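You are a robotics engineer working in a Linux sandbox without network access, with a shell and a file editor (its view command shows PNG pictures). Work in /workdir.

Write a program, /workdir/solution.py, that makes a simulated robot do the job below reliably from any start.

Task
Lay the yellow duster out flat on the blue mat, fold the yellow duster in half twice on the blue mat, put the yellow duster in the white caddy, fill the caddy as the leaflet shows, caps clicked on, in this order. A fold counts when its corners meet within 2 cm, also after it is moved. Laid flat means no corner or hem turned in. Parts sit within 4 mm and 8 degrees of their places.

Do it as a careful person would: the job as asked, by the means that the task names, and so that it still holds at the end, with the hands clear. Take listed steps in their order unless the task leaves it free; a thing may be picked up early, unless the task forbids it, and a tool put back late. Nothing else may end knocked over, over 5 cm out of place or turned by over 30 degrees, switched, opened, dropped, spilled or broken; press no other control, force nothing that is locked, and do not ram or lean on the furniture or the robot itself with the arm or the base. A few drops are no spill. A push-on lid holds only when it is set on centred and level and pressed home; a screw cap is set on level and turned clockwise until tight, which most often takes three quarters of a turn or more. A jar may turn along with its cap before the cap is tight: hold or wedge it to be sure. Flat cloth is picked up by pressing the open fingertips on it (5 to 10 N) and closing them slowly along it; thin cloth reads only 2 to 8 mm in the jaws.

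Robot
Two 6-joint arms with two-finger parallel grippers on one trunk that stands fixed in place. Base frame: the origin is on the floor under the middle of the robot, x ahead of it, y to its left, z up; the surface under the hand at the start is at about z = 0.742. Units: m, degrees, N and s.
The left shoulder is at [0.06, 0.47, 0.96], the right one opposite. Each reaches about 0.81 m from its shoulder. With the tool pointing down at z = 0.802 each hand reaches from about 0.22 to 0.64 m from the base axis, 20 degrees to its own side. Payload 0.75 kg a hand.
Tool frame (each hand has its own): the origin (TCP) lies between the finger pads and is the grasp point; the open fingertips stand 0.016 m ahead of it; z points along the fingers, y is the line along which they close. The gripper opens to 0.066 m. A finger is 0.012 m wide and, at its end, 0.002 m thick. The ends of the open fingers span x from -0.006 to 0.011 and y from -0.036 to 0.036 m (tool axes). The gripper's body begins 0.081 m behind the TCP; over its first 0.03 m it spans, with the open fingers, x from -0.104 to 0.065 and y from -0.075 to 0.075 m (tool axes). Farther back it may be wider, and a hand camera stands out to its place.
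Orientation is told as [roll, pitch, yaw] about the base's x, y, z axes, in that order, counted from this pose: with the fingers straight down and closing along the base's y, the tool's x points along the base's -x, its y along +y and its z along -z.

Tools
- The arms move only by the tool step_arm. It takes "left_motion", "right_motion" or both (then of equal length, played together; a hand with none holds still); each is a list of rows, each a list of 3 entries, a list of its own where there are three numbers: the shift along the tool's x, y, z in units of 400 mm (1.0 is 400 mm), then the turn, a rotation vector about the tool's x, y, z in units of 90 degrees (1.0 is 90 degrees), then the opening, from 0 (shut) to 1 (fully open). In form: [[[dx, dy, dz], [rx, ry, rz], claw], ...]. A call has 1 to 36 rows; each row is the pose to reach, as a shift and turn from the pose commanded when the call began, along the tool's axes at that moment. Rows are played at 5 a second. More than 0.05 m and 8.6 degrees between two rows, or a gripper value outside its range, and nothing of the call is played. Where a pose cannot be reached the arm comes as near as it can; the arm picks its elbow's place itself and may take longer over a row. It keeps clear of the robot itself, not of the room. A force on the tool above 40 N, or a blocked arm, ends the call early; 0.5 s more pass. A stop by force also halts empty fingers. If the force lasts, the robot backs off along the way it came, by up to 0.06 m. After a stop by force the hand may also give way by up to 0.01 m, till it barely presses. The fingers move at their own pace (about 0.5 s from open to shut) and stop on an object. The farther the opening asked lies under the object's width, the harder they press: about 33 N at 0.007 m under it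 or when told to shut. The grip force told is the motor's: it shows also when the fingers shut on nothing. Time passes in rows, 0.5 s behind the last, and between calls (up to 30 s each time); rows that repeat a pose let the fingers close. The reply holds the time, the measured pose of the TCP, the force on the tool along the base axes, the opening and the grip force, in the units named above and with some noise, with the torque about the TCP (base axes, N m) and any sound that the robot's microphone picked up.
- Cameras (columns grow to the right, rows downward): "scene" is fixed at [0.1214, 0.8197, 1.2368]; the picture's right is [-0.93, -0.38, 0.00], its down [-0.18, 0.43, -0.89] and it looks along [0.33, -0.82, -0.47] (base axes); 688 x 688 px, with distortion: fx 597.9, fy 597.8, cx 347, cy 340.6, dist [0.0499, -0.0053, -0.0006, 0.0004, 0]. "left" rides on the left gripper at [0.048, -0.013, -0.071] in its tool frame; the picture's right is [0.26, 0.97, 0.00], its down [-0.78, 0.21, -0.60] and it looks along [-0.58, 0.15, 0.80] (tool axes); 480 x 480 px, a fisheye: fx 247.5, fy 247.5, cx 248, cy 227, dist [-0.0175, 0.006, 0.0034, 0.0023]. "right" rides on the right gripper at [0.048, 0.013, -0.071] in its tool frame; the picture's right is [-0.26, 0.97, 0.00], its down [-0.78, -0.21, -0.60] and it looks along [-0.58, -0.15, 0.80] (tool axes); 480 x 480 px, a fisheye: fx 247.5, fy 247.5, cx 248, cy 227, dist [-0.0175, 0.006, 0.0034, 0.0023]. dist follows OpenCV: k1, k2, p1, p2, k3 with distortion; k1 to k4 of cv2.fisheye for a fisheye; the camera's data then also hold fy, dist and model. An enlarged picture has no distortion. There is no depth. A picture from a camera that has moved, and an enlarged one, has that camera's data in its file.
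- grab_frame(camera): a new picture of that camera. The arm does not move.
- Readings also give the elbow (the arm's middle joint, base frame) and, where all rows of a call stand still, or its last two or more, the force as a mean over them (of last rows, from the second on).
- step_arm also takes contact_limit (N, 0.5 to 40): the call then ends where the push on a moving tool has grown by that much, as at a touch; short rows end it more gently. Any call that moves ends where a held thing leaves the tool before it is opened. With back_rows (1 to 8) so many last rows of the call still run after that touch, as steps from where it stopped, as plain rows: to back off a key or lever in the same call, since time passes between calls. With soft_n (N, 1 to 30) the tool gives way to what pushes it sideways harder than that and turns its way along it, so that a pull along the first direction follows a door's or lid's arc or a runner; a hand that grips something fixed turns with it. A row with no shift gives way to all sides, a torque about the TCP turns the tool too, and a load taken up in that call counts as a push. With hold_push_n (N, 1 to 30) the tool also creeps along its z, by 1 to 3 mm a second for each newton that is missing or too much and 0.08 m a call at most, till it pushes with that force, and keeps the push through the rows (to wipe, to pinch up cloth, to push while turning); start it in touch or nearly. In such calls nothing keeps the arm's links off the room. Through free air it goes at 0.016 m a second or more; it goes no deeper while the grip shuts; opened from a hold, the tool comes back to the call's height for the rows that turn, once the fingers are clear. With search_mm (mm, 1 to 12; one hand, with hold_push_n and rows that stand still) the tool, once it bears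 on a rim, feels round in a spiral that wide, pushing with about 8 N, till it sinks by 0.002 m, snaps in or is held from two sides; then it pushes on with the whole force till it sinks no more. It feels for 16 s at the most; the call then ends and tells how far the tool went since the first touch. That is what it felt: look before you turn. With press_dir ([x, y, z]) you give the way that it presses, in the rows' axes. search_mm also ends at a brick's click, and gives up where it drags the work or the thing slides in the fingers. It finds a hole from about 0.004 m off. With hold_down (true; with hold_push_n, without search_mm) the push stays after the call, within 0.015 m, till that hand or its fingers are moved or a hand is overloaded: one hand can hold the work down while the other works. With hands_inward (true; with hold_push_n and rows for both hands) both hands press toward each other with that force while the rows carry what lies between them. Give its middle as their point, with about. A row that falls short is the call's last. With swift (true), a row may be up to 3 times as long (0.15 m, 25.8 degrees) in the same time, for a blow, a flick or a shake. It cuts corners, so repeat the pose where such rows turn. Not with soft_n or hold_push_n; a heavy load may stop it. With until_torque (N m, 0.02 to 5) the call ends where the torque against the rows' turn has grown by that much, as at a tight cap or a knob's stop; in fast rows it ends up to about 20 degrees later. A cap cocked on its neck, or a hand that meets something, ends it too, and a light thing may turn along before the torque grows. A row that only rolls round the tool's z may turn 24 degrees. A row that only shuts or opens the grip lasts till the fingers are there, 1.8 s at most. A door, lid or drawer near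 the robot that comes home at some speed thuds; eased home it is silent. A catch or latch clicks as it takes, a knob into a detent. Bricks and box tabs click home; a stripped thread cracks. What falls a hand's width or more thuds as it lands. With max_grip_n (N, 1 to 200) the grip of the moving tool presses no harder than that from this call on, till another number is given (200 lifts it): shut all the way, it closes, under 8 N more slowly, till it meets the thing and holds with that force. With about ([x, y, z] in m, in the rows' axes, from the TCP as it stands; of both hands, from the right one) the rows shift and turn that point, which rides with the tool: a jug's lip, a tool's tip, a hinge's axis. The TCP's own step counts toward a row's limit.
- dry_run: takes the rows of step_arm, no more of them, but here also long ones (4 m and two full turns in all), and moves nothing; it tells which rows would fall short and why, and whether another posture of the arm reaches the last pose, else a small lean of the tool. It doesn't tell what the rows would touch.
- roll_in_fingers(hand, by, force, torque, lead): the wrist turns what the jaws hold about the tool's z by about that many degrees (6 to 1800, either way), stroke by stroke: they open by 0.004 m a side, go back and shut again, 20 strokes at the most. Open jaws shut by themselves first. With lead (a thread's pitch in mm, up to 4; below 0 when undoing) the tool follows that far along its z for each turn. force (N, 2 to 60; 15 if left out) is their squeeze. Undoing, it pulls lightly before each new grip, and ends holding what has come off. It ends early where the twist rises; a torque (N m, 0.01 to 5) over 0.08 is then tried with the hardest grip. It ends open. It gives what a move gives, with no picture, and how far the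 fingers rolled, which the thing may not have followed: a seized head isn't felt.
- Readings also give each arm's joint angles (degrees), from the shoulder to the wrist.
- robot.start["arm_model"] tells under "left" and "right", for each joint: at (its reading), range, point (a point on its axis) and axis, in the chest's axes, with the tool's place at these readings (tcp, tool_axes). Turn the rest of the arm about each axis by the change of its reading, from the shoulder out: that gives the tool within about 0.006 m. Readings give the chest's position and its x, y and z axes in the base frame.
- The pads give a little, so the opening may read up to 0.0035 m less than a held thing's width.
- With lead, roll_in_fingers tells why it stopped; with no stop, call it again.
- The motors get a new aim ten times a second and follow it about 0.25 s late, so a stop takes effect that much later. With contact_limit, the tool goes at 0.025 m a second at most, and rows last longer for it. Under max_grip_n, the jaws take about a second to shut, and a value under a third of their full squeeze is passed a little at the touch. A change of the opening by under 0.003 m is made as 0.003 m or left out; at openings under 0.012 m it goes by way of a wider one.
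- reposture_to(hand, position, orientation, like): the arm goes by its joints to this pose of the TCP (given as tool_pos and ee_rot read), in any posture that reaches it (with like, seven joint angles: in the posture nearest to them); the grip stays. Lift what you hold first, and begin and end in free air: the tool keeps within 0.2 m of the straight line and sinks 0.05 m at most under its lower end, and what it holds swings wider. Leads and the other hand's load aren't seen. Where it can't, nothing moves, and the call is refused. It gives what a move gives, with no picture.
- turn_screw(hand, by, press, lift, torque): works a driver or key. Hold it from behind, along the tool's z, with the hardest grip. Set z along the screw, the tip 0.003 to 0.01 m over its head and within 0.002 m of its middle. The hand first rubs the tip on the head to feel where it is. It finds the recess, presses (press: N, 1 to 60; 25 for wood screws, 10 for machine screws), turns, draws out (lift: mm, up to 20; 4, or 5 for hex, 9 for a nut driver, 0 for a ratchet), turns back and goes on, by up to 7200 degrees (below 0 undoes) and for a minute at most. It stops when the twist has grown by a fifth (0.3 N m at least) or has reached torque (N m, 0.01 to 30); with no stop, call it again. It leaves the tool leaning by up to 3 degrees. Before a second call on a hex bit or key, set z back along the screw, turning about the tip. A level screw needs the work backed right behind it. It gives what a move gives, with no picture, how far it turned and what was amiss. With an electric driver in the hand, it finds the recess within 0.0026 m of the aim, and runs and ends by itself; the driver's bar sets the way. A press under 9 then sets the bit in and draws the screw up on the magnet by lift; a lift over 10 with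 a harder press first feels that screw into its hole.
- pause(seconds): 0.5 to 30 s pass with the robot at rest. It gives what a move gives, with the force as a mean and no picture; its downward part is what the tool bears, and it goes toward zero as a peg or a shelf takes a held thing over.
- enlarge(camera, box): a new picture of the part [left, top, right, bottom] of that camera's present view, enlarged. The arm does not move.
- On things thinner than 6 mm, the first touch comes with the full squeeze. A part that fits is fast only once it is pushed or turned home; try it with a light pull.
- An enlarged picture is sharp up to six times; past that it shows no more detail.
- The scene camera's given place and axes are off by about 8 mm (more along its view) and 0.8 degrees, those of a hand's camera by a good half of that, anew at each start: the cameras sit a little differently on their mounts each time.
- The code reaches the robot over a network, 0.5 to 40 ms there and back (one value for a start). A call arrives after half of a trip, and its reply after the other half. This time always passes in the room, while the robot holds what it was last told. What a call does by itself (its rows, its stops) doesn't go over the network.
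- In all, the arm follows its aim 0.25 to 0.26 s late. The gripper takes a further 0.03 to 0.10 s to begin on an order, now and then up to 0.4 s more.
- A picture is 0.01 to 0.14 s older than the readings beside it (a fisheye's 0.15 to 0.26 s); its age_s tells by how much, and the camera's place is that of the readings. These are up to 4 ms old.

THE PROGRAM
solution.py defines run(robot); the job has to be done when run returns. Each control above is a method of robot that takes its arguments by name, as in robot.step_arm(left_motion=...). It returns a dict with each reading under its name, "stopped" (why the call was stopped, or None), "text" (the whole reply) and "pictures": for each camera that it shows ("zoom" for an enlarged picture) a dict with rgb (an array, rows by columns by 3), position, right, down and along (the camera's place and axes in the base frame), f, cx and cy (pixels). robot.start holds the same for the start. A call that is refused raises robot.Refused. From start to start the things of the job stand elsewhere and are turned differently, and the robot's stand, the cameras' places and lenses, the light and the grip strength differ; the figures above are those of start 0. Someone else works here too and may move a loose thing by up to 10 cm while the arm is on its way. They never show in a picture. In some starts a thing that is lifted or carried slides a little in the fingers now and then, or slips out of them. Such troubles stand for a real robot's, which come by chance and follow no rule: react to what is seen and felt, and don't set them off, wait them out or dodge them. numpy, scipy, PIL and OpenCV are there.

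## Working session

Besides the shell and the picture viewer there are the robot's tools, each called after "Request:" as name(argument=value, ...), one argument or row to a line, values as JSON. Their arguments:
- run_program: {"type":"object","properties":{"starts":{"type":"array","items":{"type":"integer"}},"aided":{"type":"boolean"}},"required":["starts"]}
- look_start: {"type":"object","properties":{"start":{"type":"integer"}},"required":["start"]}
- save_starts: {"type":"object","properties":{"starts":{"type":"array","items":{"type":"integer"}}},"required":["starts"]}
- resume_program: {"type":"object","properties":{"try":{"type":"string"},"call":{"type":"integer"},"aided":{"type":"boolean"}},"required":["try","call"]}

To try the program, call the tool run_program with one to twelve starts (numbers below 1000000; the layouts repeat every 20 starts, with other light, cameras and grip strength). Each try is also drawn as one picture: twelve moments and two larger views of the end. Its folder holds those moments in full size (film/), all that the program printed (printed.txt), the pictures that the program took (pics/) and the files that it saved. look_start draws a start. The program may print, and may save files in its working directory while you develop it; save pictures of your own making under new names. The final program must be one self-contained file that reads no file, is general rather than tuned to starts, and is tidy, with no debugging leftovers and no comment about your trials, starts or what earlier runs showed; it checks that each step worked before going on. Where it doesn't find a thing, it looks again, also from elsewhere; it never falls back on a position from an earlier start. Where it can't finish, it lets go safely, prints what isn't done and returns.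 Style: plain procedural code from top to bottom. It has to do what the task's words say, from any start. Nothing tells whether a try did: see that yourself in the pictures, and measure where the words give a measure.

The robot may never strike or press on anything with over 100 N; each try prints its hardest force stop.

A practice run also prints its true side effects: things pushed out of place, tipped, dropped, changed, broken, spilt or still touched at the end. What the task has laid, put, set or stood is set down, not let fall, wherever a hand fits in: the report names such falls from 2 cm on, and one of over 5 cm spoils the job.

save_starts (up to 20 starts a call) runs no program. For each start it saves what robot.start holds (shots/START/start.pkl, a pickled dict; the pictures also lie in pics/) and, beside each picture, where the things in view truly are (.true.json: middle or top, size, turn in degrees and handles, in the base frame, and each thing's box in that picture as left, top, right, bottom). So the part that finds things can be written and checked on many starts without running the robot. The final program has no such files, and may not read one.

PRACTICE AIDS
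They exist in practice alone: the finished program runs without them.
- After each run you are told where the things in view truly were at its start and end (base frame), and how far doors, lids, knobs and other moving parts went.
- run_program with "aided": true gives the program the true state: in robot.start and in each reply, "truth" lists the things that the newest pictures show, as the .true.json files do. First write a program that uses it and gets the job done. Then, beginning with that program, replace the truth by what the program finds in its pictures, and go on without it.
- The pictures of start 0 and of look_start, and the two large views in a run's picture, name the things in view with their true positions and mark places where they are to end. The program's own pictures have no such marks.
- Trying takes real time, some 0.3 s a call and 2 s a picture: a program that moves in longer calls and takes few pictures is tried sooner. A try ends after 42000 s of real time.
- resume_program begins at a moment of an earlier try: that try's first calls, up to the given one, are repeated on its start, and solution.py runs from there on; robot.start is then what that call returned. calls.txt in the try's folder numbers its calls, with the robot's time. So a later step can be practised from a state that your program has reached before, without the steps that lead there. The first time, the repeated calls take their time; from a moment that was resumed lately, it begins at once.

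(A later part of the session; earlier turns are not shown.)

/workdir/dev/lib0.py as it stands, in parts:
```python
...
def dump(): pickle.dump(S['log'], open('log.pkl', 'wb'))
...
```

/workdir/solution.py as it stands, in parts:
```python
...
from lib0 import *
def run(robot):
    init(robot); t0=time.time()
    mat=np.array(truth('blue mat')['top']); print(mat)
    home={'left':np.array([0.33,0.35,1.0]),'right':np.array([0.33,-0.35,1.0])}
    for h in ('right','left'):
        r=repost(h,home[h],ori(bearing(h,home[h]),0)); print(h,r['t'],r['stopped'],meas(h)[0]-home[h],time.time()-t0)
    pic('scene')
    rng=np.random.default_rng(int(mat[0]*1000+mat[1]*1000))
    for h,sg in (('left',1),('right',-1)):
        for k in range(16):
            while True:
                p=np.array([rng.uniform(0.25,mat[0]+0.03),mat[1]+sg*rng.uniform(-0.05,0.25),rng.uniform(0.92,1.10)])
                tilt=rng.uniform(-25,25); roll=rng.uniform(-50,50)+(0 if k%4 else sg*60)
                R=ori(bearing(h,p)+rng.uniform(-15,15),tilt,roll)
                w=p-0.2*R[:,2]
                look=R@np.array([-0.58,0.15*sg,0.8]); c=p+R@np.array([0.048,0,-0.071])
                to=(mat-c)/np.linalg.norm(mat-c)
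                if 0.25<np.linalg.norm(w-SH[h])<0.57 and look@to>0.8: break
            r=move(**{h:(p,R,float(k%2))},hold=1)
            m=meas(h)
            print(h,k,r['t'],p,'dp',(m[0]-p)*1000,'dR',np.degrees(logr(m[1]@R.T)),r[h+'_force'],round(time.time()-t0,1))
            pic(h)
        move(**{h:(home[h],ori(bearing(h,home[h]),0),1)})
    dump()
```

```bash
mkdir -p /workdir/src; cd /workdir/src; cat > a_head.py <<'EOF'
"""Lay out and fold the duster, put it in the caddy, then stand the cleaning kit in the caddy's wells.

Lengths are in metres and angles in degrees unless a name says otherwise. All poses are true poses in
the base frame: the motion layer makes up for joint offsets, sag and friction.
"""
import cv2
import numpy as np
from scipy import ndimage
from scipy.optimize import least_squares
from scipy.spatial.transform import Rotation

HANDS = ("left", "right")
SIDE = {"left": 1, "right": -1}
OTHER = {"left": "right", "right": "left"}
UP = np.array([0.0, 0.0, 1.0])

MAT_Z = 0.742
TABLE_Z = 0.740
MAT_HALF = np.array([0.218, 0.213])

JAW = 0.066
TIP = np.array([0.0025, 0.0, 0.016])     # middle of the fingertips, tool frame

S = {}                                   # everything that is learnt while the program runs


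class GiveUp(Exception):
    """A step cannot be finished."""


EOF
cat > b_kin.py <<'EOF'
# ---------------------------------------------------------------- geometry and kinematics

DOWN = np.diag([-1.0, 1.0, -1.0])
FLANGE = np.array([[0.0, 0.0, 1.0], [0.0, 1.0, 0.0], [-1.0, 0.0, 0.0]])
ARM_SPAN = 0.592                         # farthest shoulder-to-wrist distance that is used


def rotvec(v):
    return cv2.Rodrigues(np.asarray(v, float))[0]


def rotlog(R):
    return Rotation.from_matrix(R).as_rotvec()


def turn_z(deg):
    return rotvec([0, 0, np.radians(deg)])


def unit(v):
    v = np.asarray(v, float)
    return v / (np.linalg.norm(v, axis=-1, keepdims=True) + 1e-12)


def norm(v):
    return np.linalg.norm(v, axis=-1)


def wrap(deg, period=360):
    return (deg + period / 2) % period - period / 2


def angle_of(v):
    return np.degrees(np.arctan2(v[1], v[0]))


def direction(deg):
    return np.array([np.cos(np.radians(deg)), np.sin(np.radians(deg))])


def at_height(xy, z):
    return np.array([xy[0], xy[1], z])


def facing(heading, tilt=0.0, twist=0.0):
    """Tool axes with the fingers leaning by tilt toward heading; without twist they close level, across it."""
    return turn_z(heading) @ rotvec([0, -np.radians(tilt), 0]) @ turn_z(twist) @ DOWN


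def bearing(hand, p):
    return angle_of(np.asarray(p)[:2] - S["shoulder"][hand][:2])


def forward(hand, q):
    """TCP, tool axes and the joints' axes and points for six joint angles (radians)."""
    s = -SIDE[hand]
    shoulder = S["shoulder"][hand]
    R1 = rotvec([0, 0, s * q[0]])
    R2 = R1 @ rotvec([0, q[1], 0])
    R3 = R2 @ rotvec([0, q[2] - np.pi / 2, 0])
    R5 = R3 @ rotvec([s * q[3], 0, 0]) @ rotvec([0, q[4], 0])
    elbow = shoulder + R2 @ [0.06, 0, 0.3]
    wrist = elbow + 0.3 * R3[:, 0]
    R = R5 @ rotvec([s * q[5], 0, 0]) @ FLANGE
    return wrist + 0.2 * R[:, 2], R, (R1[:, 1], R5[:, 1], elbow, wrist)


def inverse(hand, p, R, near=None):
    """Joint angles (radians) for a tool pose, in the wrist posture nearest to near."""
    s = -SIDE[hand]
    w = p - 0.2 * R[:, 2] - S["shoulder"][hand]
    yaw, out, d = np.arctan2(w[1], w[0]), np.hypot(w[0], w[1]), norm(w)
    upper, lower, crank = np.hypot(0.06, 0.3), 0.3, np.arctan2(0.06, 0.3)
    at_shoulder = np.arccos(np.clip((upper ** 2 + d ** 2 - lower ** 2) / (2 * upper * d), -1, 1))
    at_elbow = np.arccos(np.clip((upper ** 2 + lower ** 2 - d ** 2) / (2 * upper * lower), -1, 1))
    q2, q3 = np.arctan2(out, w[2]) - at_shoulder - crank, np.pi - at_elbow + crank
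    M = (rotvec([0, 0, yaw]) @ rotvec([0, q2 + q3 - np.pi / 2, 0])).T @ R @ FLANGE.T
    roll, pitch = np.arctan2(M[1, 0], -M[2, 0]), np.arccos(np.clip(M[0, 0], -1, 1))
    twist = np.arctan2(M[0, 1], M[0, 2])
    both = wrap(np.array([[s * yaw, q2, q3, s * roll, pitch, s * twist],
                          [s * yaw, q2, q3, s * roll + np.pi, -pitch, s * twist + np.pi]]), 2 * np.pi)
    return both[np.argmin(np.abs(both[:, 3] - (0 if near is None else near[3])))]


def reachable(hand, p, R, margin=0.0):
    d = norm(p - 0.2 * R[:, 2] - S["shoulder"][hand])
    q = np.degrees(inverse(hand, p, R))
    return 0.16 < d < ARM_SPAN - margin and 12 < q[4] < 120 and abs(q[5]) < 165 and abs(q[3]) < 80


def least_tilt(hand, points, heading, most=45, margin=0.012, least=0):
    """The smallest lean toward heading with which the hand reaches all the points, or None."""
    for tilt in np.arange(least, most + 0.1, 2.5):
        if all(reachable(hand, p, facing(heading, tilt), margin) for p in points):
            return tilt
    return None


def sag(hand, q):
    """How far gravity pulls each joint off its command (radians)."""
    p, R, (hinge, wrist_hinge, elbow, wrist) = forward(hand, q)
    shoulder = S["shoulder"][hand]
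    loads = [(7.8, (shoulder + elbow) / 2), (6.9, (elbow + wrist) / 2), (8.8, wrist + 0.07 * R[:, 2] - 0.01 * R[:, 0])]

    def torque(axis, point, first):
        return sum(w * (axis[1] * (c - point)[0] - axis[0] * (c - point)[1]) for w, c in loads[first:])

    return np.radians([0, 0.14 * torque(hinge, shoulder, 0), 0.165 * torque(hinge, elbow, 1), 0,
                       0.5 * torque(wrist_hinge, wrist, 2), 0])


EOF
cat > c_motion.py <<'EOF'
# ---------------------------------------------------------------- motion

FRICTION = np.radians([0.27, 0.63, 0.5, 0.15, 0.14, 0.36])      # how far a moving joint trails its command


def begin(robot):
    start = robot.start
    chest = np.array(start["chest position"])
    S.clear()
    S.update(robot=robot, shoulder={}, offset={}, mount={}, mount_read={}, command={}, aim={}, lead={}, trim={},
             joints={}, sounds=[], scene_fix=np.zeros(6))
    for hand in HANDS:
        S["shoulder"][hand] = np.round(chest, 2) + [0.06, 0.47 * SIDE[hand], 0]
        S["offset"][hand] = np.zeros(6)
        S["lead"][hand] = np.zeros(6)
        S["trim"][hand] = np.zeros(6)
    take_readings(start)
    for hand in HANDS:
        p, R = read_pose(hand)
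        picture = start["pictures"][hand]
        S["mount_read"][hand] = (R.T @ (picture["position"] - p), R.T @ camera_axes(picture))
        S["mount"][hand] = np.zeros(6)
        S["command"][hand] = (p, R)
        S["aim"][hand] = (p, R, min(start[hand + "_grip_width"], JAW))


def read_pose(hand):
    reply = S["reply"]
    R = Rotation.from_euler("xyz", reply[hand + "_ee_rot"], degrees=True).as_matrix() @ DOWN
    return np.array(reply[hand + "_tool_pos"]), R


def take_readings(reply):
    S["reply"] = reply
    for hand in HANDS:
        told = np.radians(np.delete(reply[hand + "_joint angles"], 2))
        S["joints"][hand] = inverse(hand, *read_pose(hand), told)


def pose(hand):
    """Where the TCP truly is, and its axes."""
    return forward(hand, S["joints"][hand] + S["offset"][hand])[:2]


def width(hand):
    return S["reply"][hand + "_grip_width"]


def tcp_for(tips, R):
    """The TCP that puts the middle of the fingertips at tips."""
    return np.asarray(tips, float) - R @ TIP


def command_for(hand, q):
    """The pose to command so that the motors come to the angles q."""
    return forward(hand, q - sag(hand, q) + FRICTION * S["lead"][hand] + S["trim"][hand])[:2]


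def lose_track(hand, opening=None):
    """After a move that the robot ended or steered by itself, go on from where the hand is."""
    S["aim"][hand] = (*pose(hand), S["aim"][hand][2] if opening is None else opening)
    S["lead"][hand] = np.zeros(6)
    S["trim"][hand] = np.zeros(6)
    S["command"][hand] = command_for(hand, S["joints"][hand])


def send(rows, **options):
    """Play commanded poses (position, axes, opening), as many for each hand. Returns why it stopped, or None."""
    count = len(next(iter(rows.values())))
    size = int(np.ceil(count / np.ceil(count / 36)))
    for first in range(0, count, size):
        motions = {}
        for hand, poses in rows.items():
            p0, R0 = S["command"][hand]
            motions[hand + "_motion"] = [
                [(R0.T @ (p - p0) / 0.4).tolist(), (rotlog(R0.T @ R) / (np.pi / 2)).tolist(),
                 float(np.clip(opening / JAW, 0, 1))] for p, R, opening in poses[first:first + size]]
        reply = S["robot"].step_arm(**motions, **options)
        take_readings(reply)
        for hand, poses in rows.items():
            S["command"][hand] = poses[first:first + size][-1][:2]
            if reply["stopped"] or "hold_push_n" in options or "soft_n" in options:
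                lose_track(hand, poses[first:first + size][-1][2])
        if reply["stopped"]:
            return reply["stopped"]
    return None


def follow(paths, hold=0, **options):
    """Move through true poses, one a row, and then rest for hold rows."""
    rows = {}
    for hand, path in paths.items():
        before = inverse(hand, *S["aim"][hand][:2], S["joints"][hand])
        last = S["command"][hand]
        rows[hand] = []
        for p, R, opening in path:
            q = inverse(hand, p, R, before)
            S["lead"][hand] = np.clip(S["lead"][hand] + (q - before) / np.radians(0.12), -1, 1)
            S["trim"][hand] = S["trim"][hand] * np.exp(-np.abs(q - before).max() / np.radians(25))
            rows[hand].append((*command_for(hand, q - S["offset"][hand]), opening))
            before = q
        S["aim"][hand] = path[-1]
    rows = split_long_rows(rows, 3 if options.get("swift") else 1)
    return send({hand: r + [r[-1]] * hold for hand, r in rows.items()}, **options)


def blend(a, b, t):
    return a[0] + (b[0] - a[0]) * t, a[1] @ rotvec(rotlog(a[1].T @ b[1]) * t), a[2] + (b[2] - a[2]) * t


def stride(a, b, step, turn):
    return max(norm(b[0] - a[0]) / step, np.degrees(norm(rotlog(a[1].T @ b[1]))) / turn)


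def split_long_rows(rows, scale):
    last = {hand: (*S["command"][hand], r[0][2]) for hand, r in rows.items()}
    out = {hand: [] for hand in rows}
    for i in range(len(next(iter(rows.values())))):
        parts = int(max(stride(last[h], rows[h][i], 0.0495 * scale, 8.5 * scale) for h in rows)) + 1
        for hand in rows:
            out[hand] += [blend(last[hand], rows[hand][i], k / parts) for k in range(1, parts + 1)]
            last[hand] = rows[hand][i]
    return out


def move(goals, step=0.042, turn=7.2, hold=0, **options):
    """Move hands along straight lines through waypoints (position, axes, opening); None keeps a value."""
    ways = {}
    for hand, points in goals.items():
        ways[hand] = [S["aim"][hand]]
        for point in points if isinstance(points, list) else [points]:
            point = tuple(point) + (None,) * (3 - len(point))
            ways[hand].append(tuple(old if new is None else new for old, new in zip(ways[hand][-1], point)))
    legs = max(len(way) for way in ways.values()) - 1
    for way in ways.values():
        way += [way[-1]] * (legs + 1 - len(way))
    lengths = [max(max(stride(w[i], w[i + 1], step, turn), abs(w[i + 1][2] - w[i][2]) / 0.03, 1e-3)
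                   for w in ways.values()) for i in range(legs)]
    ends = np.cumsum([0] + lengths)
    count = int(np.ceil(ends[-1] + (1.0 if ends[-1] > 1 else 0)))
    pace = np.minimum(1, np.minimum(np.arange(count) + 0.7, (count - np.arange(count) - 0.5) / 1.3))
    marks = np.interp(np.cumsum(pace) / pace.sum() * ends[-1], ends, np.arange(legs + 1))
    paths = {hand: [blend(way[min(int(m), legs - 1)], way[min(int(m), legs - 1) + 1], m - min(int(m), legs - 1))
                    for m in marks] for hand, way in ways.items()}
    return follow(paths, hold, **options)


def set_jaws(openings, rows=1, hold=0, **options):
    """Open or shut the fingers over so many rows while the arms hold their commands."""
    poses = {}
    for hand, opening in openings.items():
        p, R, before = S["aim"][hand]
        poses[hand] = [(*S["command"][hand], o) for o in list(np.linspace(before, opening, rows + 1)[1:]) + [opening] * hold]
        S["aim"][hand] = (p, R, opening)
    return send(poses, **options)


def miss(hand):
    """From where the TCP is to where it should be."""
    return S["aim"][hand][0] - pose(hand)[0]


def settle(hands, tolerance=0.001, tries=3):
    """Take out what sag and friction have left of the error, in free air."""
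    for _ in range(tries):
        rows = {}
        for hand in hands:
            p, R, opening = S["aim"][hand]
            if norm(miss(hand)) < tolerance and norm(rotlog(R.T @ pose(hand)[1])) < np.radians(0.7):
                continue
            q = inverse(hand, p, R, S["joints"][hand]) - S["offset"][hand]
            error = np.clip(q - S["joints"][hand], -0.04, 0.04)
            for j in np.flatnonzero(np.abs(error) > np.radians(0.05)):
                if error[j] * S["lead"][hand][j] > 0:
                    S["trim"][hand][j] += error[j]
                else:
                    S["trim"][hand][j] += 0.5 * error[j]
                    S["lead"][hand][j] = 0.7 * np.sign(error[j])
            rows[hand] = [(*command_for(hand, q), opening)]
        if not rows:
            return
        send(split_long_rows(rows, 1))


EOF
cat > d_camera.py <<'EOF'
# ---------------------------------------------------------------- cameras


def camera_axes(picture):
    u, _, v = np.linalg.svd(np.array([picture["right"], picture["down"], picture["along"]]).T)
    return u @ v


def place_view(view):
    """Give a view the true place and axes of its camera."""
    name = view["camera"]
    if name == "scene":
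        view["p"] = view["position"] + S["scene_fix"][:3]
        view["R"] = rotvec(S["scene_fix"][3:]) @ camera_axes(view)
    else:
        view["tool"] = forward(name, view["q"] + S["offset"][name])[:2]
        p, R = mount_pose(name, S["mount"][name])
        view["p"], view["R"] = view["tool"][0] + view["tool"][1] @ p, view["tool"][1] @ R
    return view


def mount_pose(hand, fix):
    p, R = S["mount_read"][hand]
    return p + fix[:3], rotvec(fix[3:]) @ R


def look(camera, box=None):
    """A new picture, or an enlarged part of one, with its camera's true pose."""
    if box is None:
        view = dict(S["robot"].grab_frame(camera=camera)["pictures"][camera])
    else:
        view = dict(S["robot"].enlarge(camera=camera, box=[int(b) for b in box])["pictures"]["zoom"])
    view["camera"] = camera
    if camera != "scene":
        p, R = S["mount_read"][camera]
        tool_axes = camera_axes(view) @ R.T
        view["q"] = inverse(camera, view["position"] - tool_axes @ p, tool_axes, S["joints"][camera])
        view["width"] = width(camera)
    return place_view(view)


def camera_rays(view, pixels):
    """Unit rays in the camera's own axes."""
    d = (np.asarray(pixels, float).reshape(-1, 2) - [view["cx"], view["cy"]]) / [view["f"], view.get("fy", view["f"])]
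    if view.get("model") == "fisheye":
        k, r = view["dist"], np.maximum(norm(d), 1e-9)
        t = r
        for _ in range(8):
            t = r / (1 + t ** 2 * (k[0] + t ** 2 * (k[1] + t ** 2 * (k[2] + t ** 2 * k[3]))))
        return np.c_[d * (np.sin(t) / r)[:, None], np.cos(t)]
    if "dist" in view and len(d):
        d = cv2.undistortPoints(d[:, None], np.eye(3), np.asarray(view["dist"], float))[:, 0]
    return unit(np.c_[d, np.ones(len(d))])


def camera_pixels(view, X):
    """Pixels of points given in the camera's own axes."""
    if view.get("model") == "fisheye":
        k, r = view["dist"], np.maximum(np.hypot(X[..., 0], X[..., 1]), 1e-9)
        t = np.minimum(np.arctan2(r, X[..., 2]), 1.5)
        s = t * (1 + t ** 2 * (k[0] + t ** 2 * (k[1] + t ** 2 * (k[2] + t ** 2 * k[3])))) / r
        x, y = X[..., 0] * s, X[..., 1] * s
    else:
        depth = np.maximum(X[..., 2], 1e-3)
        x, y = np.clip(X[..., 0] / depth, -2, 2), np.clip(X[..., 1] / depth, -2, 2)
        if "dist" in view:
            k, r2 = view["dist"], x * x + y * y
            s = 1 + r2 * (k[0] + r2 * (k[1] + r2 * k[4]))
            x, y = x * s + 2 * k[2] * x * y + k[3] * (r2 + 2 * x * x), y * s + k[2] * (r2 + 2 * y * y) + 2 * k[3] * x * y
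    return np.stack([x * view["f"] + view["cx"], y * view.get("fy", view["f"]) + view["cy"]], -1)


def project(view, points):
    return camera_pixels(view, (np.asarray(points, float) - view["p"]) @ view["R"])


def rays(view, pixels):
    return camera_rays(view, pixels) @ view["R"].T


def on_plane(view, pixels, z):
    d = rays(view, pixels)
    return view["p"] + d * ((z - view["p"][2]) / np.minimum(d[:, 2], -1e-3))[:, None]


def sample(image, pixels, outside=0):
    """Values of an image at an (n, m, 2) array of pixels."""
    pixels = pixels.astype(np.float32)
    return cv2.remap(image, pixels[..., 0], pixels[..., 1], cv2.INTER_LINEAR, borderValue=(outside,) * 3)


def hsv(view):
    """Hue in degrees, saturation from 0 to 1 and value from 0 to 255."""
    if "hsv" not in view:
        view["hsv"] = cv2.split(cv2.cvtColor(cv2.GaussianBlur(view["rgb"].astype(np.float32), (0, 0), 0.8), cv2.COLOR_RGB2HSV))
    return view["hsv"]


def disc(radius):
    return cv2.getStructuringElement(cv2.MORPH_ELLIPSE, (2 * radius + 1, 2 * radius + 1))


def tidy(mask, radius=1):
    return cv2.morphologyEx(mask.astype(np.uint8), cv2.MORPH_OPEN, disc(radius))


def mat_mask(view):
    h, s, v = hsv(view)
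    return tidy((h > 196) & (h < 244) & (s > 0.27) & (v > 45))


EOF
cat > e_calib.py <<'EOF'
# ---------------------------------------------------------------- calibration on the mat's edges and the fingers

FINGER_EDGES = np.array([[[7.53, 2.14, 16.08], [11.29, 23.25, -14.0]],      # outline of a finger, from its pad (mm)
                         [[7.53, 1.21, 16.08], [-3.01, 1.21, 16.08]],
                         [[-3.01, 1.21, 16.08], [-17.84, 5.47, -24.0]]]) / 1000

# Offset from the mat's middle (outward to the hand's own side), height, heading off the arm's line, tilt, twist.
CALIBRATION_POSES = [(-0.13, 0.14, 1.05, 0, 5, 0), (-0.05, 0.16, 0.98, -15, 15, -50), (-0.06, 0.13, 0.91, 15, 25, -10),
                     (-0.14, 0.13, 0.92, 0, 0, 45), (-0.12, 0.20, 1.02, -20, 20, 85), (-0.16, 0.15, 1.06, 20, -12, 20)]


def mat_border(view):
    """Sub-pixel points of the mat's outline: those against the table, and those against something dark."""
    mask = mat_mask(view)
    outlines = [c[:, 0] for c in cv2.findContours(mask, cv2.RETR_EXTERNAL, cv2.CHAIN_APPROX_NONE)[0] if cv2.contourArea(c) > 600]
    if not outlines:
        return np.zeros((0, 2)), np.zeros((0, 2))
    points = np.vstack(outlines)[::2]
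    gy, gx = np.gradient(cv2.GaussianBlur(mask.astype(np.float32), (0, 0), 2.5))
    outward = -unit(np.c_[gx[points[:, 1], points[:, 0]], gy[points[:, 1], points[:, 0]]])
    steps = np.arange(-4, 4.6, 0.5)
    profile = sample(view["rgb"].astype(np.float32), points[:, None] + outward[:, None] * steps[:, None])
    inner, outer = profile[:, :2].mean(1), profile[:, -2:].mean(1)
    found = []
    for channel, keep in ((0, (outer[:, 0] > inner[:, 0] + 35) & (np.ptp(outer, axis=1) < 0.25 * outer.max(1))),
                          (2, outer[:, 2] < 0.6 * inner[:, 2])):
        share = np.clip((profile[keep, :, channel] - inner[keep, channel, None]) / (outer - inner)[keep, channel, None], 0, 1)
        found.append(points[keep] + outward[keep] * (steps[-1] + 0.25 - share.sum(1) * 0.5)[:, None])
    return found


def mat_corners(mat, inset=0.0):
    signs = np.array([[-1, -1], [1, -1], [1, 1], [-1, 1]])
    return np.c_[mat[:2] + (signs * (MAT_HALF - inset)) @ turn_z(mat[2])[:2, :2].T, np.full(4, MAT_Z)]


def off_segments(directions, starts, ends):
    """Signed angle from each ray to the nearest of some segments, all as seen from the origin."""
    a, b = unit(starts), unit(ends)
    n = unit(np.cross(a, b))
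    across = directions @ n.T
    beyond = np.maximum(0, np.maximum(-directions @ np.cross(n, a).T, directions @ np.cross(n, b).T))
    gap = np.hypot(across, beyond)
    pick = np.arange(len(gap)), gap.argmin(1)
    return gap[pick] * np.sign(across[pick])


def off_mat(view, mat):
    corners = mat_corners(mat) - view["p"]
    return off_segments(view["border"] @ view["R"].T, corners, np.roll(corners, -1, 0)) * 250


def finger_edges(opening):
    edges = FINGER_EDGES + [0, opening / 2, 0]
    return np.concatenate([edges, edges * [1, -1, 1]])


def off_fingers(hand, directions):
    p, R = mount_pose(hand, S["mount"][hand])
    edges = finger_edges(JAW) - p
    return off_segments(directions @ R.T, edges[:, 0], edges[:, 1]) * 250


def thin_out(points, most):
    return points[::int(np.ceil(max(len(points), 1) / most))]


def find_mat(views):
    """The mat's middle and turn, roughly, from cameras that are not calibrated yet."""
    blue = np.vstack([on_plane(v, thin_out(np.argwhere(mat_mask(v))[:, ::-1], 3000), MAT_Z) for v in views])
    blue = blue[(blue[:, 0] > 0.15) & (blue[:, 0] < 0.95) & (np.abs(blue[:, 1]) < 0.5)]
    if len(blue) < 300:
        return None
    return np.r_[np.percentile(blue[:, :2], [2, 98], axis=0).mean(0), 0.0]


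def fit_calibration(views):
    """Fit joint offsets, camera mounts and the mat's place. Returns the share of the mat's edge points that fit."""
    fingers = {hand: [np.zeros((0, 3))] for hand in HANDS}
    for view in views:
        table_side, dark_side = mat_border(view)
        view["border"] = camera_rays(view, thin_out(table_side, 90))
        if view["camera"] in HANDS:
            seen = camera_rays(view, dark_side)
            p, R = S["mount_read"][view["camera"]]
            tips = unit(np.array([[0.003, JAW / 2, 0.016], [0.003, -JAW / 2, 0.016]]) - p) @ R
            fingers[view["camera"]].append(seen[(seen @ tips.T).max(1) > np.cos(0.27)])
    fingers = {hand: thin_out(np.vstack(f), 150) for hand, f in fingers.items()}
    arm_spread = [0.02] * 6 + [0.005] * 3 + [0.006] * 3
    spread = np.array(arm_spread * 2 + [0.007] * 3 + [0.01] * 3 + [0.05, 0.05, 1.0])
    guess = np.r_[np.zeros(30), S["mat"]]

    def apply(x):
        x = guess + x * spread
        for i, hand in enumerate(HANDS):
            S["offset"][hand], S["mount"][hand] = x[12 * i:12 * i + 6], x[12 * i + 6:12 * i + 12]
        S["scene_fix"], S["mat"] = x[24:30], x[30:]
        return np.concatenate([off_mat(place_view(v), S["mat"]) for v in views])

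    def errors(x, scale, finger_weight):
        e = np.concatenate([apply(x)] + [finger_weight * off_fingers(h, fingers[h]) for h in HANDS])
        return np.r_[np.sign(e) * scale * np.sqrt(np.log1p((e / scale) ** 2)), x * max(1.5, scale)]

    x = np.zeros(33)
    for scale, finger_weight in ((12, 0), (3, 0.3), (1.5, 0.7), (1, 1)):
        x = least_squares(errors, x, args=(scale, finger_weight), max_nfev=8, ftol=1e-4).x
    return np.mean(np.abs(apply(x)) < 1.5)


def rest_pose(hand):
    p = np.array([0.33, 0.40 * SIDE[hand], 1.05])
    return p, facing(bearing(hand, p)), JAW


def calibrate():
    """Learn how the arms and the cameras differ from what they report, and where the mat lies."""
    lifted = {h: [(at_height(pose(h)[0], max(pose(h)[0][2], 1.0)), None, JAW)] for h in HANDS}
    middle = np.array([0.5, 0.0, 0.0])
    views = []
    for attempt in range(3):
        for i, (dx, dy, z, swing, tilt, twist) in enumerate(CALIBRATION_POSES):
            goals = {}
            for hand in HANDS:
                p = np.array([middle[0] + dx - 0.02 * attempt, middle[1] + SIDE[hand] * dy, z])
                R = facing(bearing(hand, p) + SIDE[hand] * swing, tilt, SIDE[hand] * twist)
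                while not reachable(hand, p, R, 0.02):
                    p = p - 0.01 * at_height(direction(bearing(hand, p)), 0)
                goals[hand] = lifted.pop(hand, []) + [(p, R, JAW)]
            move(goals, hold=1)
            views += [look(hand) for hand in HANDS]
            if i == 0:
                views.append(look("scene"))
                found = find_mat(views)
                middle = middle if found is None else found
        S["mat"] = find_mat(views)
        if S["mat"] is not None and fit_calibration(views) > 0.75:
            for hand in HANDS:
                p, R, opening = S["aim"][hand]
                S["aim"][hand] = (*forward(hand, inverse(hand, p, R) + S["offset"][hand])[:2], opening)
            return
    raise GiveUp("the blue mat was not found")


EOF
cat > ../dev/devtools.py <<'EOF'

# ================= development only =================
import os, pickle, time, json, traceback
np.set_printoptions(precision=4, suppress=True, linewidth=170)
DEV = dict(log=[], t0=time.time(), n=0)
def dbg(*a):
    with open('dbg.txt', 'a') as f:
        print('[%d %.0fs]' % (DEV['n'], S['reply']['t'] if 'reply' in S else 0), *a, file=f)
def start_no():
    return int(os.getcwd().split('start')[-1].split('_')[0])
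class Spy:
    def __init__(s, robot): s.r = robot; s.start = robot.start; s.Refused = robot.Refused
    def __getattr__(s, name):
        def call(**kw):
            r = getattr(s.r, name)(**kw)
            DEV['n'] += 1
            if r.get('truth'): DEV['truth'] = {**DEV.get('truth', {}), **{t['name'] + ('2' if t['name'] == 'white caddy' and 'centre' in t else ''): t for t in r['truth']}}
            e = {k: v for k, v in r.items() if k not in ('pictures',)}
            e.update(n=DEV['n'], call=name, kw=kw, aim=dict(S.get('aim', {})), command=dict(S.get('command', {})))
            DEV['log'].append(e)
            if r.get('stopped'): dbg('STOP', r['stopped'])
            for k in r:
                if 'sound' in k or 'heard' in k: dbg('SOUND', k, r[k])
            return r
        return call
def truth(name): return DEV['truth'][name]
_look = look
def look(camera, box=None):
    v = _look(camera, box)
    v['n'] = DEV['n']
    DEV['log'][-1]['view'] = {k: x for k, x in v.items() if k != 'rgb'}
    DEV['log'][-1]['view']['_live'] = v if 'mat' not in S else None
    return v
def state(): return {k: v for k, v in S.items() if k != 'robot'}
def checkpoint(name):
    pickle.dump((DEV['n'], state()), open('ck_%s.pkl' % name, 'wb')); dbg('CHECKPOINT', name, DEV['n'])
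def restore(robot, path):
    n, st = pickle.load(open(path, 'rb')); S.clear(); S.update(st); S['robot'] = robot; DEV['n'] = n
def dev_run(robot, body):
    spy = Spy(robot)
    DEV['truth'] = {t['name'] + ('2' if t['name'] == 'white caddy' and 'centre' in t else ''): t for t in robot.start.get('truth') or []}
    try: body(spy)
    except Exception:
        dbg(traceback.format_exc()); print(traceback.format_exc()[-400:])
    finally:
        for e in DEV['log']:
            if 'view' in e:
                live = e['view'].pop('_live')
                if live is not None: e['view'].update(p=live['p'], R=live['R'])
        dbg('wall', round(time.time() - DEV['t0']))
        pickle.dump((DEV['log'], state()), open('log.pkl', 'wb'))
EOF
cat > ../build.py <<'EOF'
import sys, glob
# build.py [experiment.py]: concatenates src/*.py (+ devtools + experiment) into solution.py
code=''.join(open(f).read() for f in sorted(glob.glob('/workdir/src/*.py')))
lib=code+open('/workdir/dev/devtools.py').read()
open('/workdir/dev/sol.py','w').write(lib)
if len(sys.argv)>1: code=lib+'\n'+open(sys.argv[1]).read()+'\ndef run(robot):\n    dev_run(robot, body)\n'
else:
    import re
    code=re.sub(r'(?m)^.*#DBG\n','',code).rstrip()+'\n'
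compile(code,'solution.py','exec')
open('/workdir/solution.py','w').write(code)
EOF
cat > ../dev/e2.py <<'EOF'
def body(robot):
    begin(robot); t=time.process_time(); calibrate(); dbg('cpu',time.process_time()-t)
    dbg('mat',S['mat'],truth('blue mat')['top'])
    for h in HANDS: dbg(h,np.degrees(S['offset'][h]).round(2),(S['mount'][h][:3]*1000).round(1),np.degrees(S['mount'][h][3:]).round(2))
    dbg('scene',S['scene_fix'])
    checkpoint('cal')
    m=S['mat']; rng=np.random.default_rng(start_no())
    P={h:np.array([m[0]-0.12,m[1]+SIDE[h]*0.12,0.80]) for h in HANDS}
    R={h:facing(bearing(h,P[h]),20) for h in HANDS}
    def rep(tag): dbg(tag,*[(miss(h)*1000).round(1) for h in HANDS],*[np.degrees(rotlog(S['aim'][h][1]@pose(h)[1].T)).round(1) for h in HANDS])
    for k in range(8):
        sc=[0.05,0.01,0.004,0.002][k%4]
        P={h:P[h]*[1,1,0]+[0,0,0.82]+rng.uniform(-1,1,3)*sc for h in HANDS}
        move({h:(P[h],R[h]) for h in HANDS}); rep('move %g'%sc)
        if k==0:
            for j in range(2): take_readings(robot.pause(seconds=1)); rep('  pause')
        for j in range(2): settle(HANDS,0.0007,1); rep('  settle')
    for o in (0.04,0.02,0.0):
        set_jaws({h:o for h in HANDS},hold=2)
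        for h in HANDS: look(h)
    # press test
    for tilt in (10,):
        for h in HANDS:
            P[h]=np.array([m[0]-0.13,m[1]+SIDE[h]*0.12,0.76]); R[h]=facing(bearing(h,P[h]),tilt)
        move({h:(tcp_for(P[h],R[h]),R[h],0.03) for h in HANDS}); settle(HANDS)
        for z in (0.750,0.745,0.741,0.737,0.732,0.727,0.720,0.732,0.741,0.75):
            move({h:(tcp_for(at_height(P[h],z),R[h]),) for h in HANDS},hold=2)
            dbg('press',z,*[((pose(h)[0]+pose(h)[1]@TIP-at_height(P[h],MAT_Z))*1000).round(1) for h in HANDS],*[S['reply'][h+'_mean force'] for h in HANDS])
            if z==0.732:
                for h in HANDS: look(h)
    send({h:[(*S['command'][h],0.03)]*8 for h in HANDS},hold_push_n=7)
    dbg('holdpush',*[((pose(h)[0]+pose(h)[1]@TIP-at_height(P[h],MAT_Z))*1000).round(1) for h in HANDS],*[S['reply'][h+'_force'] for h in HANDS],S['reply']['text'])
    move({h:(tcp_for(at_height(P[h],0.8),R[h]),) for h in HANDS}); rep('after')
    move({h:(tcp_for(at_height(P[h],0.73),R[h]),) for h in HANDS},contact_limit=4)
    dbg('contact',*[((pose(h)[0]+pose(h)[1]@TIP-at_height(P[h],MAT_Z))*1000).round(1) for h in HANDS],S['reply']['text'])
    move({h:(tcp_for(at_height(P[h],0.85),R[h]),) for h in HANDS}); rep('after')
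EOF
cd /workdir; python3 build.py dev/e2.py; cd dev; python3 -c "
from sol import *
import pickle
d=pickle.load(open('../shots/0/start.pkl','rb'))
class R: start=d
begin(R)
print(np.degrees(S['joints']['left']),d['left_joint angles'],np.degrees(S['joints']['right']),d['right_joint angles'],pose('left'),np.degrees(sag('left',S['joints']['left'])))
rng=np.random.default_rng(0)
for i in range(5):
    q=np.radians([30,10,80,0,70,0])+rng.uniform(-1,1,6)*0.5
    for h in HANDS: print(np.abs(inverse(h,*forward(h,q)[:2])-q).max())
"
```

```text
[38.4457 -1.2253 88.9823 -0.0692 93.4452 38.336 ] [38.4, -1.2, 0.0, 89.0, 0.0, 93.4, 38.3] [56.037  35.8365 48.1239  0.0397 97.3992 55.6339] [56.1, 36.0, 0.0, 48.0, 0.1, 97.5, 55.6] (array([0.3336, 0.2531, 1.073 ]), array([[-0.9999,  0.002 , -0.0157],
       [ 0.0017,  0.9999,  0.014 ],
       [ 0.0157,  0.014 , -0.9998]])) [0.     0.669  0.6152 0.     0.028  0.    ]
6.661338147750939e-16
6.661338147750939e-16
6.661338147750939e-16
6.661338147750939e-16
8.881784197001252e-16
8.881784197001252e-16
4.163336342344337e-16
4.163336342344337e-16
4.440892098500626e-16
4.440892098500626e-16
```

Request:
run_program(
  starts=[0,3,14],
  aided=true,
)

```text
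start 0: the program ran to its end; ended at 67 s after 76 calls; force stops 1, the hardest at 44 N; side effects: none; picture: runs/004_start0/film.png
truly, at the start (base frame, m): yellow duster middle [0.327, 0.369, 0.758], its own corners [[0.385, 0.414, 0.741], [0.435, 0.328, 0.741], [0.224, 0.361, 0.745], [0.305, 0.459, 0.746]], 26% lying open; blue mat top [0.466, 0.01, 0.742], turned -90.0 degrees; white caddy top [0.419, -0.325, 0.745], turned -90.0 degrees; screen mist bottle middle [0.575, 0.375, 0.79], turned 123.0 degrees; swab tube middle [0.727, 0.25, 0.781], turned -96.0 degrees; lens brush middle [0.638, 0.394, 0.783], turned -24.0 degrees; air blower middle [0.509, 0.355, 0.797], turned -179.0 degrees; bottle cap middle [0.666, 0.273, 0.755], turned -170.0 degrees; tube cap middle [0.523, 0.292, 0.747], turned -34.0 degrees; white caddy middle [0.456, -0.325, 0.755], turned -90.0 degrees
truly, at the end (base frame, m): yellow duster middle [0.327, 0.369, 0.758], its own corners [[0.385, 0.414, 0.741], [0.435, 0.328, 0.741], [0.224, 0.361, 0.745], [0.305, 0.459, 0.746]], 26% lying open; blue mat top [0.466, 0.01, 0.742], turned -90.0 degrees; white caddy top [0.419, -0.325, 0.745], turned -90.0 degrees; screen mist bottle middle [0.575, 0.375, 0.79], turned 123.0 degrees; swab tube middle [0.727, 0.25, 0.781], turned -96.0 degrees; lens brush middle [0.638, 0.394, 0.783], turned -24.0 degrees; air blower middle [0.509, 0.355, 0.797], turned -179.0 degrees; bottle cap middle [0.666, 0.273, 0.755], turned -170.0 degrees; tube cap middle [0.523, 0.292, 0.747], turned -34.0 degrees; white caddy middle [0.456, -0.325, 0.755], turned -90.0 degrees; green plug middle [0.312, -0.52, 0.745], turned -90.0 degrees; green lead middle [0.446, -0.521, 0.742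]

start 3: the program ran to its end; ended at 57 s after 67 calls; force stops 1, the hardest at 44 N; side effects: none; picture: runs/004_start3/film.png
truly, at the start (base frame, m): yellow duster middle [0.422, 0.28, 0.762], its own corners [[0.469, 0.311, 0.741], [0.525, 0.252, 0.741], [0.407, 0.3, 0.795], [0.402, 0.372, 0.741]], 20% lying open; blue mat top [0.566, -0.04, 0.742], turned -90.0 degrees; white caddy top [0.519, -0.375, 0.745], turned -90.0 degrees; screen mist bottle middle [0.756, 0.314, 0.79], turned -126.0 degrees; swab tube middle [0.642, 0.286, 0.781], turned -137.0 degrees; lens brush middle [0.555, 0.211, 0.783], turned -132.0 degrees; air blower middle [0.572, 0.415, 0.797], turned -18.0 degrees; bottle cap middle [0.634, 0.339, 0.755], turned -23.0 degrees; tube cap middle [0.559, 0.297, 0.747], turned -67.0 degrees; white caddy middle [0.556, -0.375, 0.755], turned -90.0 degrees
truly, at the end (base frame, m): yellow duster middle [0.422, 0.28, 0.762], its own corners [[0.469, 0.311, 0.741], [0.525, 0.252, 0.741], [0.407, 0.3, 0.795], [0.402, 0.372, 0.741]], 20% lying open; blue mat top [0.566, -0.04, 0.742], turned -90.0 degrees; white caddy top [0.519, -0.375, 0.745], turned -90.0 degrees; screen mist bottle middle [0.756, 0.314, 0.79], turned -126.0 degrees; swab tube middle [0.642, 0.286, 0.781], turned -137.0 degrees; lens brush middle [0.555, 0.211, 0.783], turned -132.0 degrees; white caddy middle [0.556, -0.375, 0.755], turned -90.0 degrees; green plug middle [0.412, -0.57, 0.745], turned -90.0 degrees; green lead middle [0.546, -0.571, 0.742]
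, in dev_run
    try: body(spy)
         ~~~~^^^^^
  File "solution.py", line 659, in body
    dbg('press',z,*[((pose(h)[0]+pose(h)[1]@TIP-at_height(P[h],MAT_Z))*1000).round(1) for h in HANDS],*[S['reply'][h+'_mean force'] for h in HANDS])
                                                                                                        ~~~~~~~~~~^^^^^^^^^^^^^^^^^
KeyError: 'left_mean force'

start 14: the program ran to its end; ended at 66 s after 74 calls; force stops 3, the hardest at 52 N; side effects: none; picture: runs/004_start14/film.png
truly, at the start (base frame, m): yellow duster middle [0.344, 0.231, 0.762], its own corners [[0.392, 0.272, 0.741], [0.441, 0.188, 0.741], [0.317, 0.243, 0.795], [0.328, 0.332, 0.741]], 21% lying open; blue mat top [0.466, -0.09, 0.742], turned -90.0 degrees; white caddy top [0.419, -0.425, 0.745], turned -90.0 degrees; screen mist bottle middle [0.552, 0.344, 0.79], turned -71.0 degrees; swab tube middle [0.777, 0.229, 0.781], turned 135.0 degrees; lens brush middle [0.6, 0.192, 0.783], turned -119.0 degrees; air blower middle [0.486, 0.246, 0.797], turned -171.0 degrees; bottle cap middle [0.696, 0.239, 0.755], turned -151.0 degrees; tube cap middle [0.609, 0.275, 0.747], turned -159.0 degrees; white caddy middle [0.456, -0.425, 0.755], turned -90.0 degrees
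truly, at the end (base frame, m): yellow duster middle [0.344, 0.231, 0.762], its own corners [[0.392, 0.272, 0.741], [0.441, 0.188, 0.741], [0.317, 0.243, 0.795], [0.328, 0.332, 0.741]], 21% lying open; blue mat top [0.466, -0.09, 0.742], turned -90.0 degrees; white caddy top [0.419, -0.425, 0.745], turned -90.0 degrees; screen mist bottle middle [0.552, 0.344, 0.79], turned -71.0 degrees; swab tube middle [0.777, 0.229, 0.781], turned 135.0 degrees; lens brush middle [0.6, 0.192, 0.783], turned -119.0 degrees; air blower middle [0.486, 0.246, 0.797], turned -171.0 degrees; bottle cap middle [0.696, 0.239, 0.755], turned -151.0 degrees; tube cap middle [0.609, 0.275, 0.747], turned -159.0 degrees; white caddy middle [0.456, -0.425, 0.755], turned -90.0 degrees; green lead middle [0.446, -0.62, 0.742]
```

```bash
cd /workdir; cat runs/004_start0/dbg.txt; head -6 runs/004_start3/dbg.txt;  grep -E "press|mat" runs/004_start3/dbg.txt; head -6 runs/004_start14/dbg.txt
```

```text
[19 15s] cpu 1.6749998489999998
[19 15s] mat [ 0.4658  0.0075 -0.4815] [0.466, 0.01, 0.742]
[19 15s] left [ 1.05  0.78 -0.67 -1.34 -1.79 -0.91] [ 1.6 -0.7 -1.7] [-0.23 -0.39 -0.04]
[19 15s] right [-0.59  0.23 -0.03  1.32 -0.32 -0.92] [ 3.7 -2.6 -8.1] [ 0.24 -0.31 -0.16]
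[19 15s] scene [ 0.0031 -0.0066 -0.003   0.0115 -0.0054 -0.01  ]
[19 15s] CHECKPOINT cal 19
[20 18s] move 0.05 [-3.1  3.  -7.5] [ -1.9  -3.8 -10.6] [ 0.4  0.6 -0.3] [-1.1  0.8 -0.4]
[21 20s]   pause [-3.3  3.2 -6.4] [-1.6 -4.  -9.3] [ 0.4  0.6 -0.2] [-1.1  0.8 -0.5]
[22 21s]   pause [-3.2  2.9 -6.1] [-1.5 -3.9 -9. ] [ 0.4  0.6 -0.2] [-1.1  0.8 -0.5]
[23 22s]   settle [-0.4  1.2 -1.6] [ 0.5  0.3 -0.5] [0.3 0.4 0.4] [-0.   0.   0.2]
[24 23s]   settle [ 0.5 -0.4  0.3] [0.3 0.1 1.3] [-0.2 -0.2 -0. ] [ 0.1 -0.2  0.2]
[25 24s] move 0.01 [-0.6  2.8 -1. ] [-1.4 -1.7 -4.3] [0.2 0.2 0.1] [-0.6  0.3  0.5]
[26 25s]   settle [-1.4  0.6 -2.3] [-0.9  0.6 -0.6] [0.3 0.2 0.1] [-0.1  0.  -0.1]
[27 25s]   settle [-0.3  0.3 -2. ] [0.  1.3 2. ] [ 0.3 -0.   0. ] [ 0.5 -0.3  0. ]
[28 26s] move 0.004 [-0.9 -0.2 -1.6] [ 0.1 -0.2  0.6] [ 0.  -0.  -0.1] [0.1 0.  0.1]
[29 27s]   settle [-0.8  0.5 -1. ] [ 0.1 -0.4  0.4] [ 0.3 -0.2 -0.2] [ 0.1 -0.   0.1]
[30 28s]   settle [-0.8 -0.5 -0. ] [-0.  -0.6  0.2] [ 0. -0. -0.] [0.1 0.  0.1]
[31 28s] move 0.002 [-0.9 -1.2 -0. ] [-1.1 -0.4  0.1] [ 0.1  0.  -0. ] [ 0.  -0.1  0.3]
[32 29s]   settle [ 1.1 -0.6  1.4] [-0.2 -1.7 -0.8] [-0.5 -0.3  0.2] [-0.1  0.1 -0.4]
[33 30s]   settle [-0.3 -0.4  1.1] [1.1 0.4 1.4] [-0.2  0.1 -0.4] [ 0.   0.3 -0.3]
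[34 31s] move 0.05 [-0.5  1.2 -1.1] [ 0.4 -1.  -3.1] [0.1 0.4 0.1] [-0.3  0.2 -0. ]
[35 32s]   settle [ 0.1  0.2 -1. ] [ 0.4 -0.6 -0.5] [0.1 0.2 0.3] [-0. -0. -0.]
[36 33s]   settle [ 0.5 -0.5 -1.1] [-0.  -1.7 -0.7] [ 0.2 -0.1 -0.2] [-0.3  0.2 -0.1]
[37 34s] move 0.01 [-0.1  0.7 -3.9] [-0.3 -0.2 -1.1] [ 0.3  0.3 -0.1] [-0.   0.  -0.2]
[38 35s]   settle [ 0.   0.3 -0.2] [-1.8 -0.3 -1.1] [ 0.  0. -0.] [-0.2  0.3  0.1]
[39 35s]   settle [-0.6  0.3  0. ] [-0.   0.2  0.3] [ 0.  0. -0.] [-0.2 -0.1 -0.2]
[40 36s] move 0.004 [0.2 1.1 0.7] [1.5 1.9 3.4] [-0.2 -0.1 -0.1] [ 0.5 -0.6 -0.2]
[41 37s]   settle [-0.4 -0.8  0.3] [-0.3 -1.4 -1.1] [-0.1 -0.2  0.1] [-0.1  0.1  0.6]
[42 38s]   settle [-1.6 -0.9 -0. ] [-1.1 -2.4 -2.5] [-0.1  0.1 -0. ] [-0.5  0.2  0.1]
[43 38s] move 0.002 [-1.9 -0.2 -1.4] [-2.1 -1.9 -3.1] [ 0.4  0.5 -0.2] [-0.7  0.3  0.1]
[44 39s]   settle [-0.2 -0.9  0.6] [-0.1 -0.7 -2.1] [-0.  -0.3 -0. ] [-0.1  0.2  0.2]
[45 40s]   settle [-0.1  0.9 -0.7] [ 0.9 -0.2 -1.7] [-0.   0.  -0.1] [ 0.  -0.   0.2]
[59 48s] press 0.75 [ 0.2 -0.3 10.1] [-0.   1.5  9.8] [0.44, -0.89, 2.01] [-1.34, -2.3, 1.78]
[60 50s] press 0.745 [ 0.9 -0.1  5.6] [-0.1  1.   5. ] [0.23, -1.1, 2.11] [-2.34, -3.19, 1.48]
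[61 51s] press 0.741 [0.6 0.6 1.7] [-0.1  1.4  1.6] [-0.5, -0.08, 2.07] [-1.43, -2.97, 2.24]
[62 52s] press 0.737 [ 0.4  1.  -1.3] [-0.3  1.4 -1.7] [-3.56, 4.07, 7.97] [-2.27, -2.95, 2.42]
[63 53s] press 0.732 [ 0.6  1.  -1.4] [-0.1  1.4 -2.2] [-7.61, 9.32, 18.71] [-7.05, -10.93, 13.25]
[66 54s] press 0.727 [ 0.9  0.9 -1.5] [ 0.6  1.7 -2.4] [-12.47, 15.0, 27.6] [-8.9, -13.1, 22.75]
[67 54s] STOP stopped in row 3 (left hand): the force on the tool passed its limit at 44 N (the readings are from after the stop); the commanded pose is now the measured one
[67 55s] press 0.72 [ 0.5  1.1 -1.3] [ 0.1  1.6 -2.1] [-15.07, 18.86, 34.21] [-12.06, -16.95, 29.84]
[68 56s] press 0.732 [ 0.7  0.8 -1.4] [ 0.6  1.5 -2.3] [-10.33, 14.28, 24.78] [-5.27, -5.51, 21.12]
[71 57s] press 0.741 [ 0.7  0.2 -1. ] [-1.3 -0.6 -2. ] [0.54, 0.27, -1.77] [2.24, 4.21, -1.87]
[72 58s] press 0.75 [0.  0.6 5.7] [-0.2 -1.9  5.4] [1.11, -0.72, -3.48] [3.11, 4.56, -3.72]
[73 61s] holdpush [ 3.  -3.2 -1.4] [ 1.1 -1.1 -2.3] [-7.8, 11.9, 16.6] [-8.9, -10.3, 13.9] t: 60.7
left_tool_pos: [0.3375, 0.1347, 0.759]
left_ee_rot: [-1.0, -9.1, -47.9]
left_force: [-7.8, 11.9, 16.6]
left_mean force: [-3.38, 5.26, 5.41]
left_ft_torque: [-0.06, 0.28, -0.12]
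left_grip_width: 0.0296
left_grip_force: 0.1
left_joint angles: [50.1, 31.7, 0.0, 107.7, 1.2, 31.5, 1.1]
left_elbow: [0.194, 0.3102, 1.1842]
right_tool_pos: [0.3346, -0.113, 0.7574]
right_ee_rot: [-0.6, -10.4, 52.8]
right_force: [-8.9, -10.3, 13.9]
right_mean force: [-3.52, -3.67, 5.73]
right_ft_torque: [-0.24, -0.13, -0.12]
right_grip_width: 0.0296
right_grip_force: 0.1
right_joint angles: [52.7, 33.4, 0.0, 104.8, -1.0, 31.5, 0.7]
right_elbow: [0.19, -0.299, 1.178]
left joints allow a turn about the tool's z of: [170.0, -170.0]
right joints allow a turn about the tool's z of: [170.0, -170.0]
chest position: [-0.0004, 0.0001, 0.9602]
chest axes: [[1.0, 0.0, 0.0006], [0.0, 1.0, -0.0001], [-0.0006, 0.0001, 1.0]]
stops so far: 1, the hardest at 44 N
[74 62s] after [0.6 0.8 9.1] [-1.3  0.2  9.7] [-0.2 -0.2 -0.3] [ 0.5 -0.2  0.4]
[75 62s] STOP stopped in row 3 (right hand): the force on the tool changed by as much as was asked; the commanded pose now lies on the row's line, as far along as the tool got
[75 65s] contact [-1.2 -2.8 -1.2] [ 0.3 -1.4 -2.1] t: 65.4
left_tool_pos: [0.3334, 0.1352, 0.7592]
left_ee_rot: [-1.2, -9.2, -47.6]
left_force: [-0.8, 0.4, 2.2]
left_ft_torque: [-0.1, 0.01, -0.01]
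left_grip_width: 0.0302
left_grip_force: 0.4
left_joint angles: [50.4, 31.3, 0.0, 108.5, 1.4, 31.0, 1.6]
left_elbow: [0.192, 0.3109, 1.1858]
right_tool_pos: [0.3339, -0.1131, 0.7576]
right_ee_rot: [-0.9, -9.7, 52.7]
right_force: [-0.5, 0.4, 0.8]
right_ft_torque: [0.05, 0.03, 0.01]
right_grip_width: 0.0299
right_grip_force: 0.3
right_joint angles: [52.9, 33.5, 0.0, 104.4, -1.7, 32.4, 1.5]
right_elbow: [0.1898, -0.298, 1.1771]
left joints allow a turn about the tool's z of: [170.0, -170.0]
right joints allow a turn about the tool's z of: [170.0, -170.0]
chest position: [0.0001, 0.0, 0.9602]
chest axes: [[1.0, 0.0, 0.0001], [0.0, 1.0, 0.0], [-0.0001, 0.0, 1.0]]
stops so far: 1, the hardest at 44 N
stopped in row 3 (right hand): the force on the tool changed by as much as was asked; the commanded pose now lies on the row's line, as far along as the tool got
[76 67s] after [-0.3 -0.1  1.1] [1.  1.  2.2] [-0.3 -0.3  0. ] [ 0.1 -0.2 -0.2]
[76 67s] wall 196
[19 16s] cpu 2.095614393
[19 16s] mat [ 0.5578 -0.0387  0.0771] [0.566, -0.04, 0.742]
[19 16s] left [-0.8  -0.1   0.42  2.43  1.25  1.17] [ 0.6 -2.8 -1.6] [-0.16 -0.22  0.15]
[19 16s] right [-0.22  0.45 -0.16  1.25  1.29  0.89] [ 0.5  0.6 -4.5] [-0.62 -0.15 -0.41]
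[19 16s] scene [ 0.0012 -0.0036 -0.003   0.0059  0.0013 -0.0027]
[19 16s] CHECKPOINT cal 19
[19 16s] mat [ 0.5578 -0.0387  0.0771] [0.566, -0.04, 0.742]
[59 51s] press 0.75 [-0.7  0.3  7.1] [-0.7 -2.1  6.2] [0.34, -0.59, 1.95] [0.03, 0.13, 1.83]
[60 52s] press 0.745 [0.1 0.6 2.2] [-1.1 -2.4  2.2] [0.4, -1.16, 1.97] [-0.8, -0.74, 2.34]
[61 53s] press 0.741 [-0.8  1.4 -0.6] [-2.  -3.1 -2. ] [-2.09, 2.1, 4.88] [-2.08, -2.14, 2.59]
[62 54s] press 0.737 [-0.6  1.4 -0.8] [-1.9 -3.1 -2.2] [-5.96, 5.7, 10.68] [-5.72, -5.49, 10.05]
[63 55s] press 0.732 [-0.5  1.4 -1. ] [-1.6 -3.1 -2.4] [-12.23, 12.8, 18.95] [-10.87, -10.08, 18.1]
[66 56s] press 0.727 [ 0.2  1.3 -1.2] [-1.  -3.  -2.5] [-11.64, 12.04, 23.66] [-14.08, -12.62, 27.24]
    dbg('press',z,*[((pose(h)[0]+pose(h)[1]@TIP-at_height(P[h],MAT_Z))*1000).round(1) for h in HANDS],*[S['reply'][h+'_mean force'] for h in HANDS])
[19 17s] cpu 2.205087757
[19 17s] mat [ 0.4618 -0.0956 -0.5545] [0.466, -0.09, 0.742]
[19 17s] left [ 1.19  0.08 -0.24 -0.05 -1.78 -0.4 ] [-6.2 -1.5 -2. ] [-0.34 -0.37 -0.28]
[19 17s] right [-0.65  0.38 -0.28  0.31  1.75  2.77] [-3.7  3.  -1.3] [ 0.53 -0.1   0.31]
[19 17s] scene [-0.0044 -0.0014 -0.0098  0.0018  0.0181  0.0067]
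[19 17s] CHECKPOINT cal 19
```

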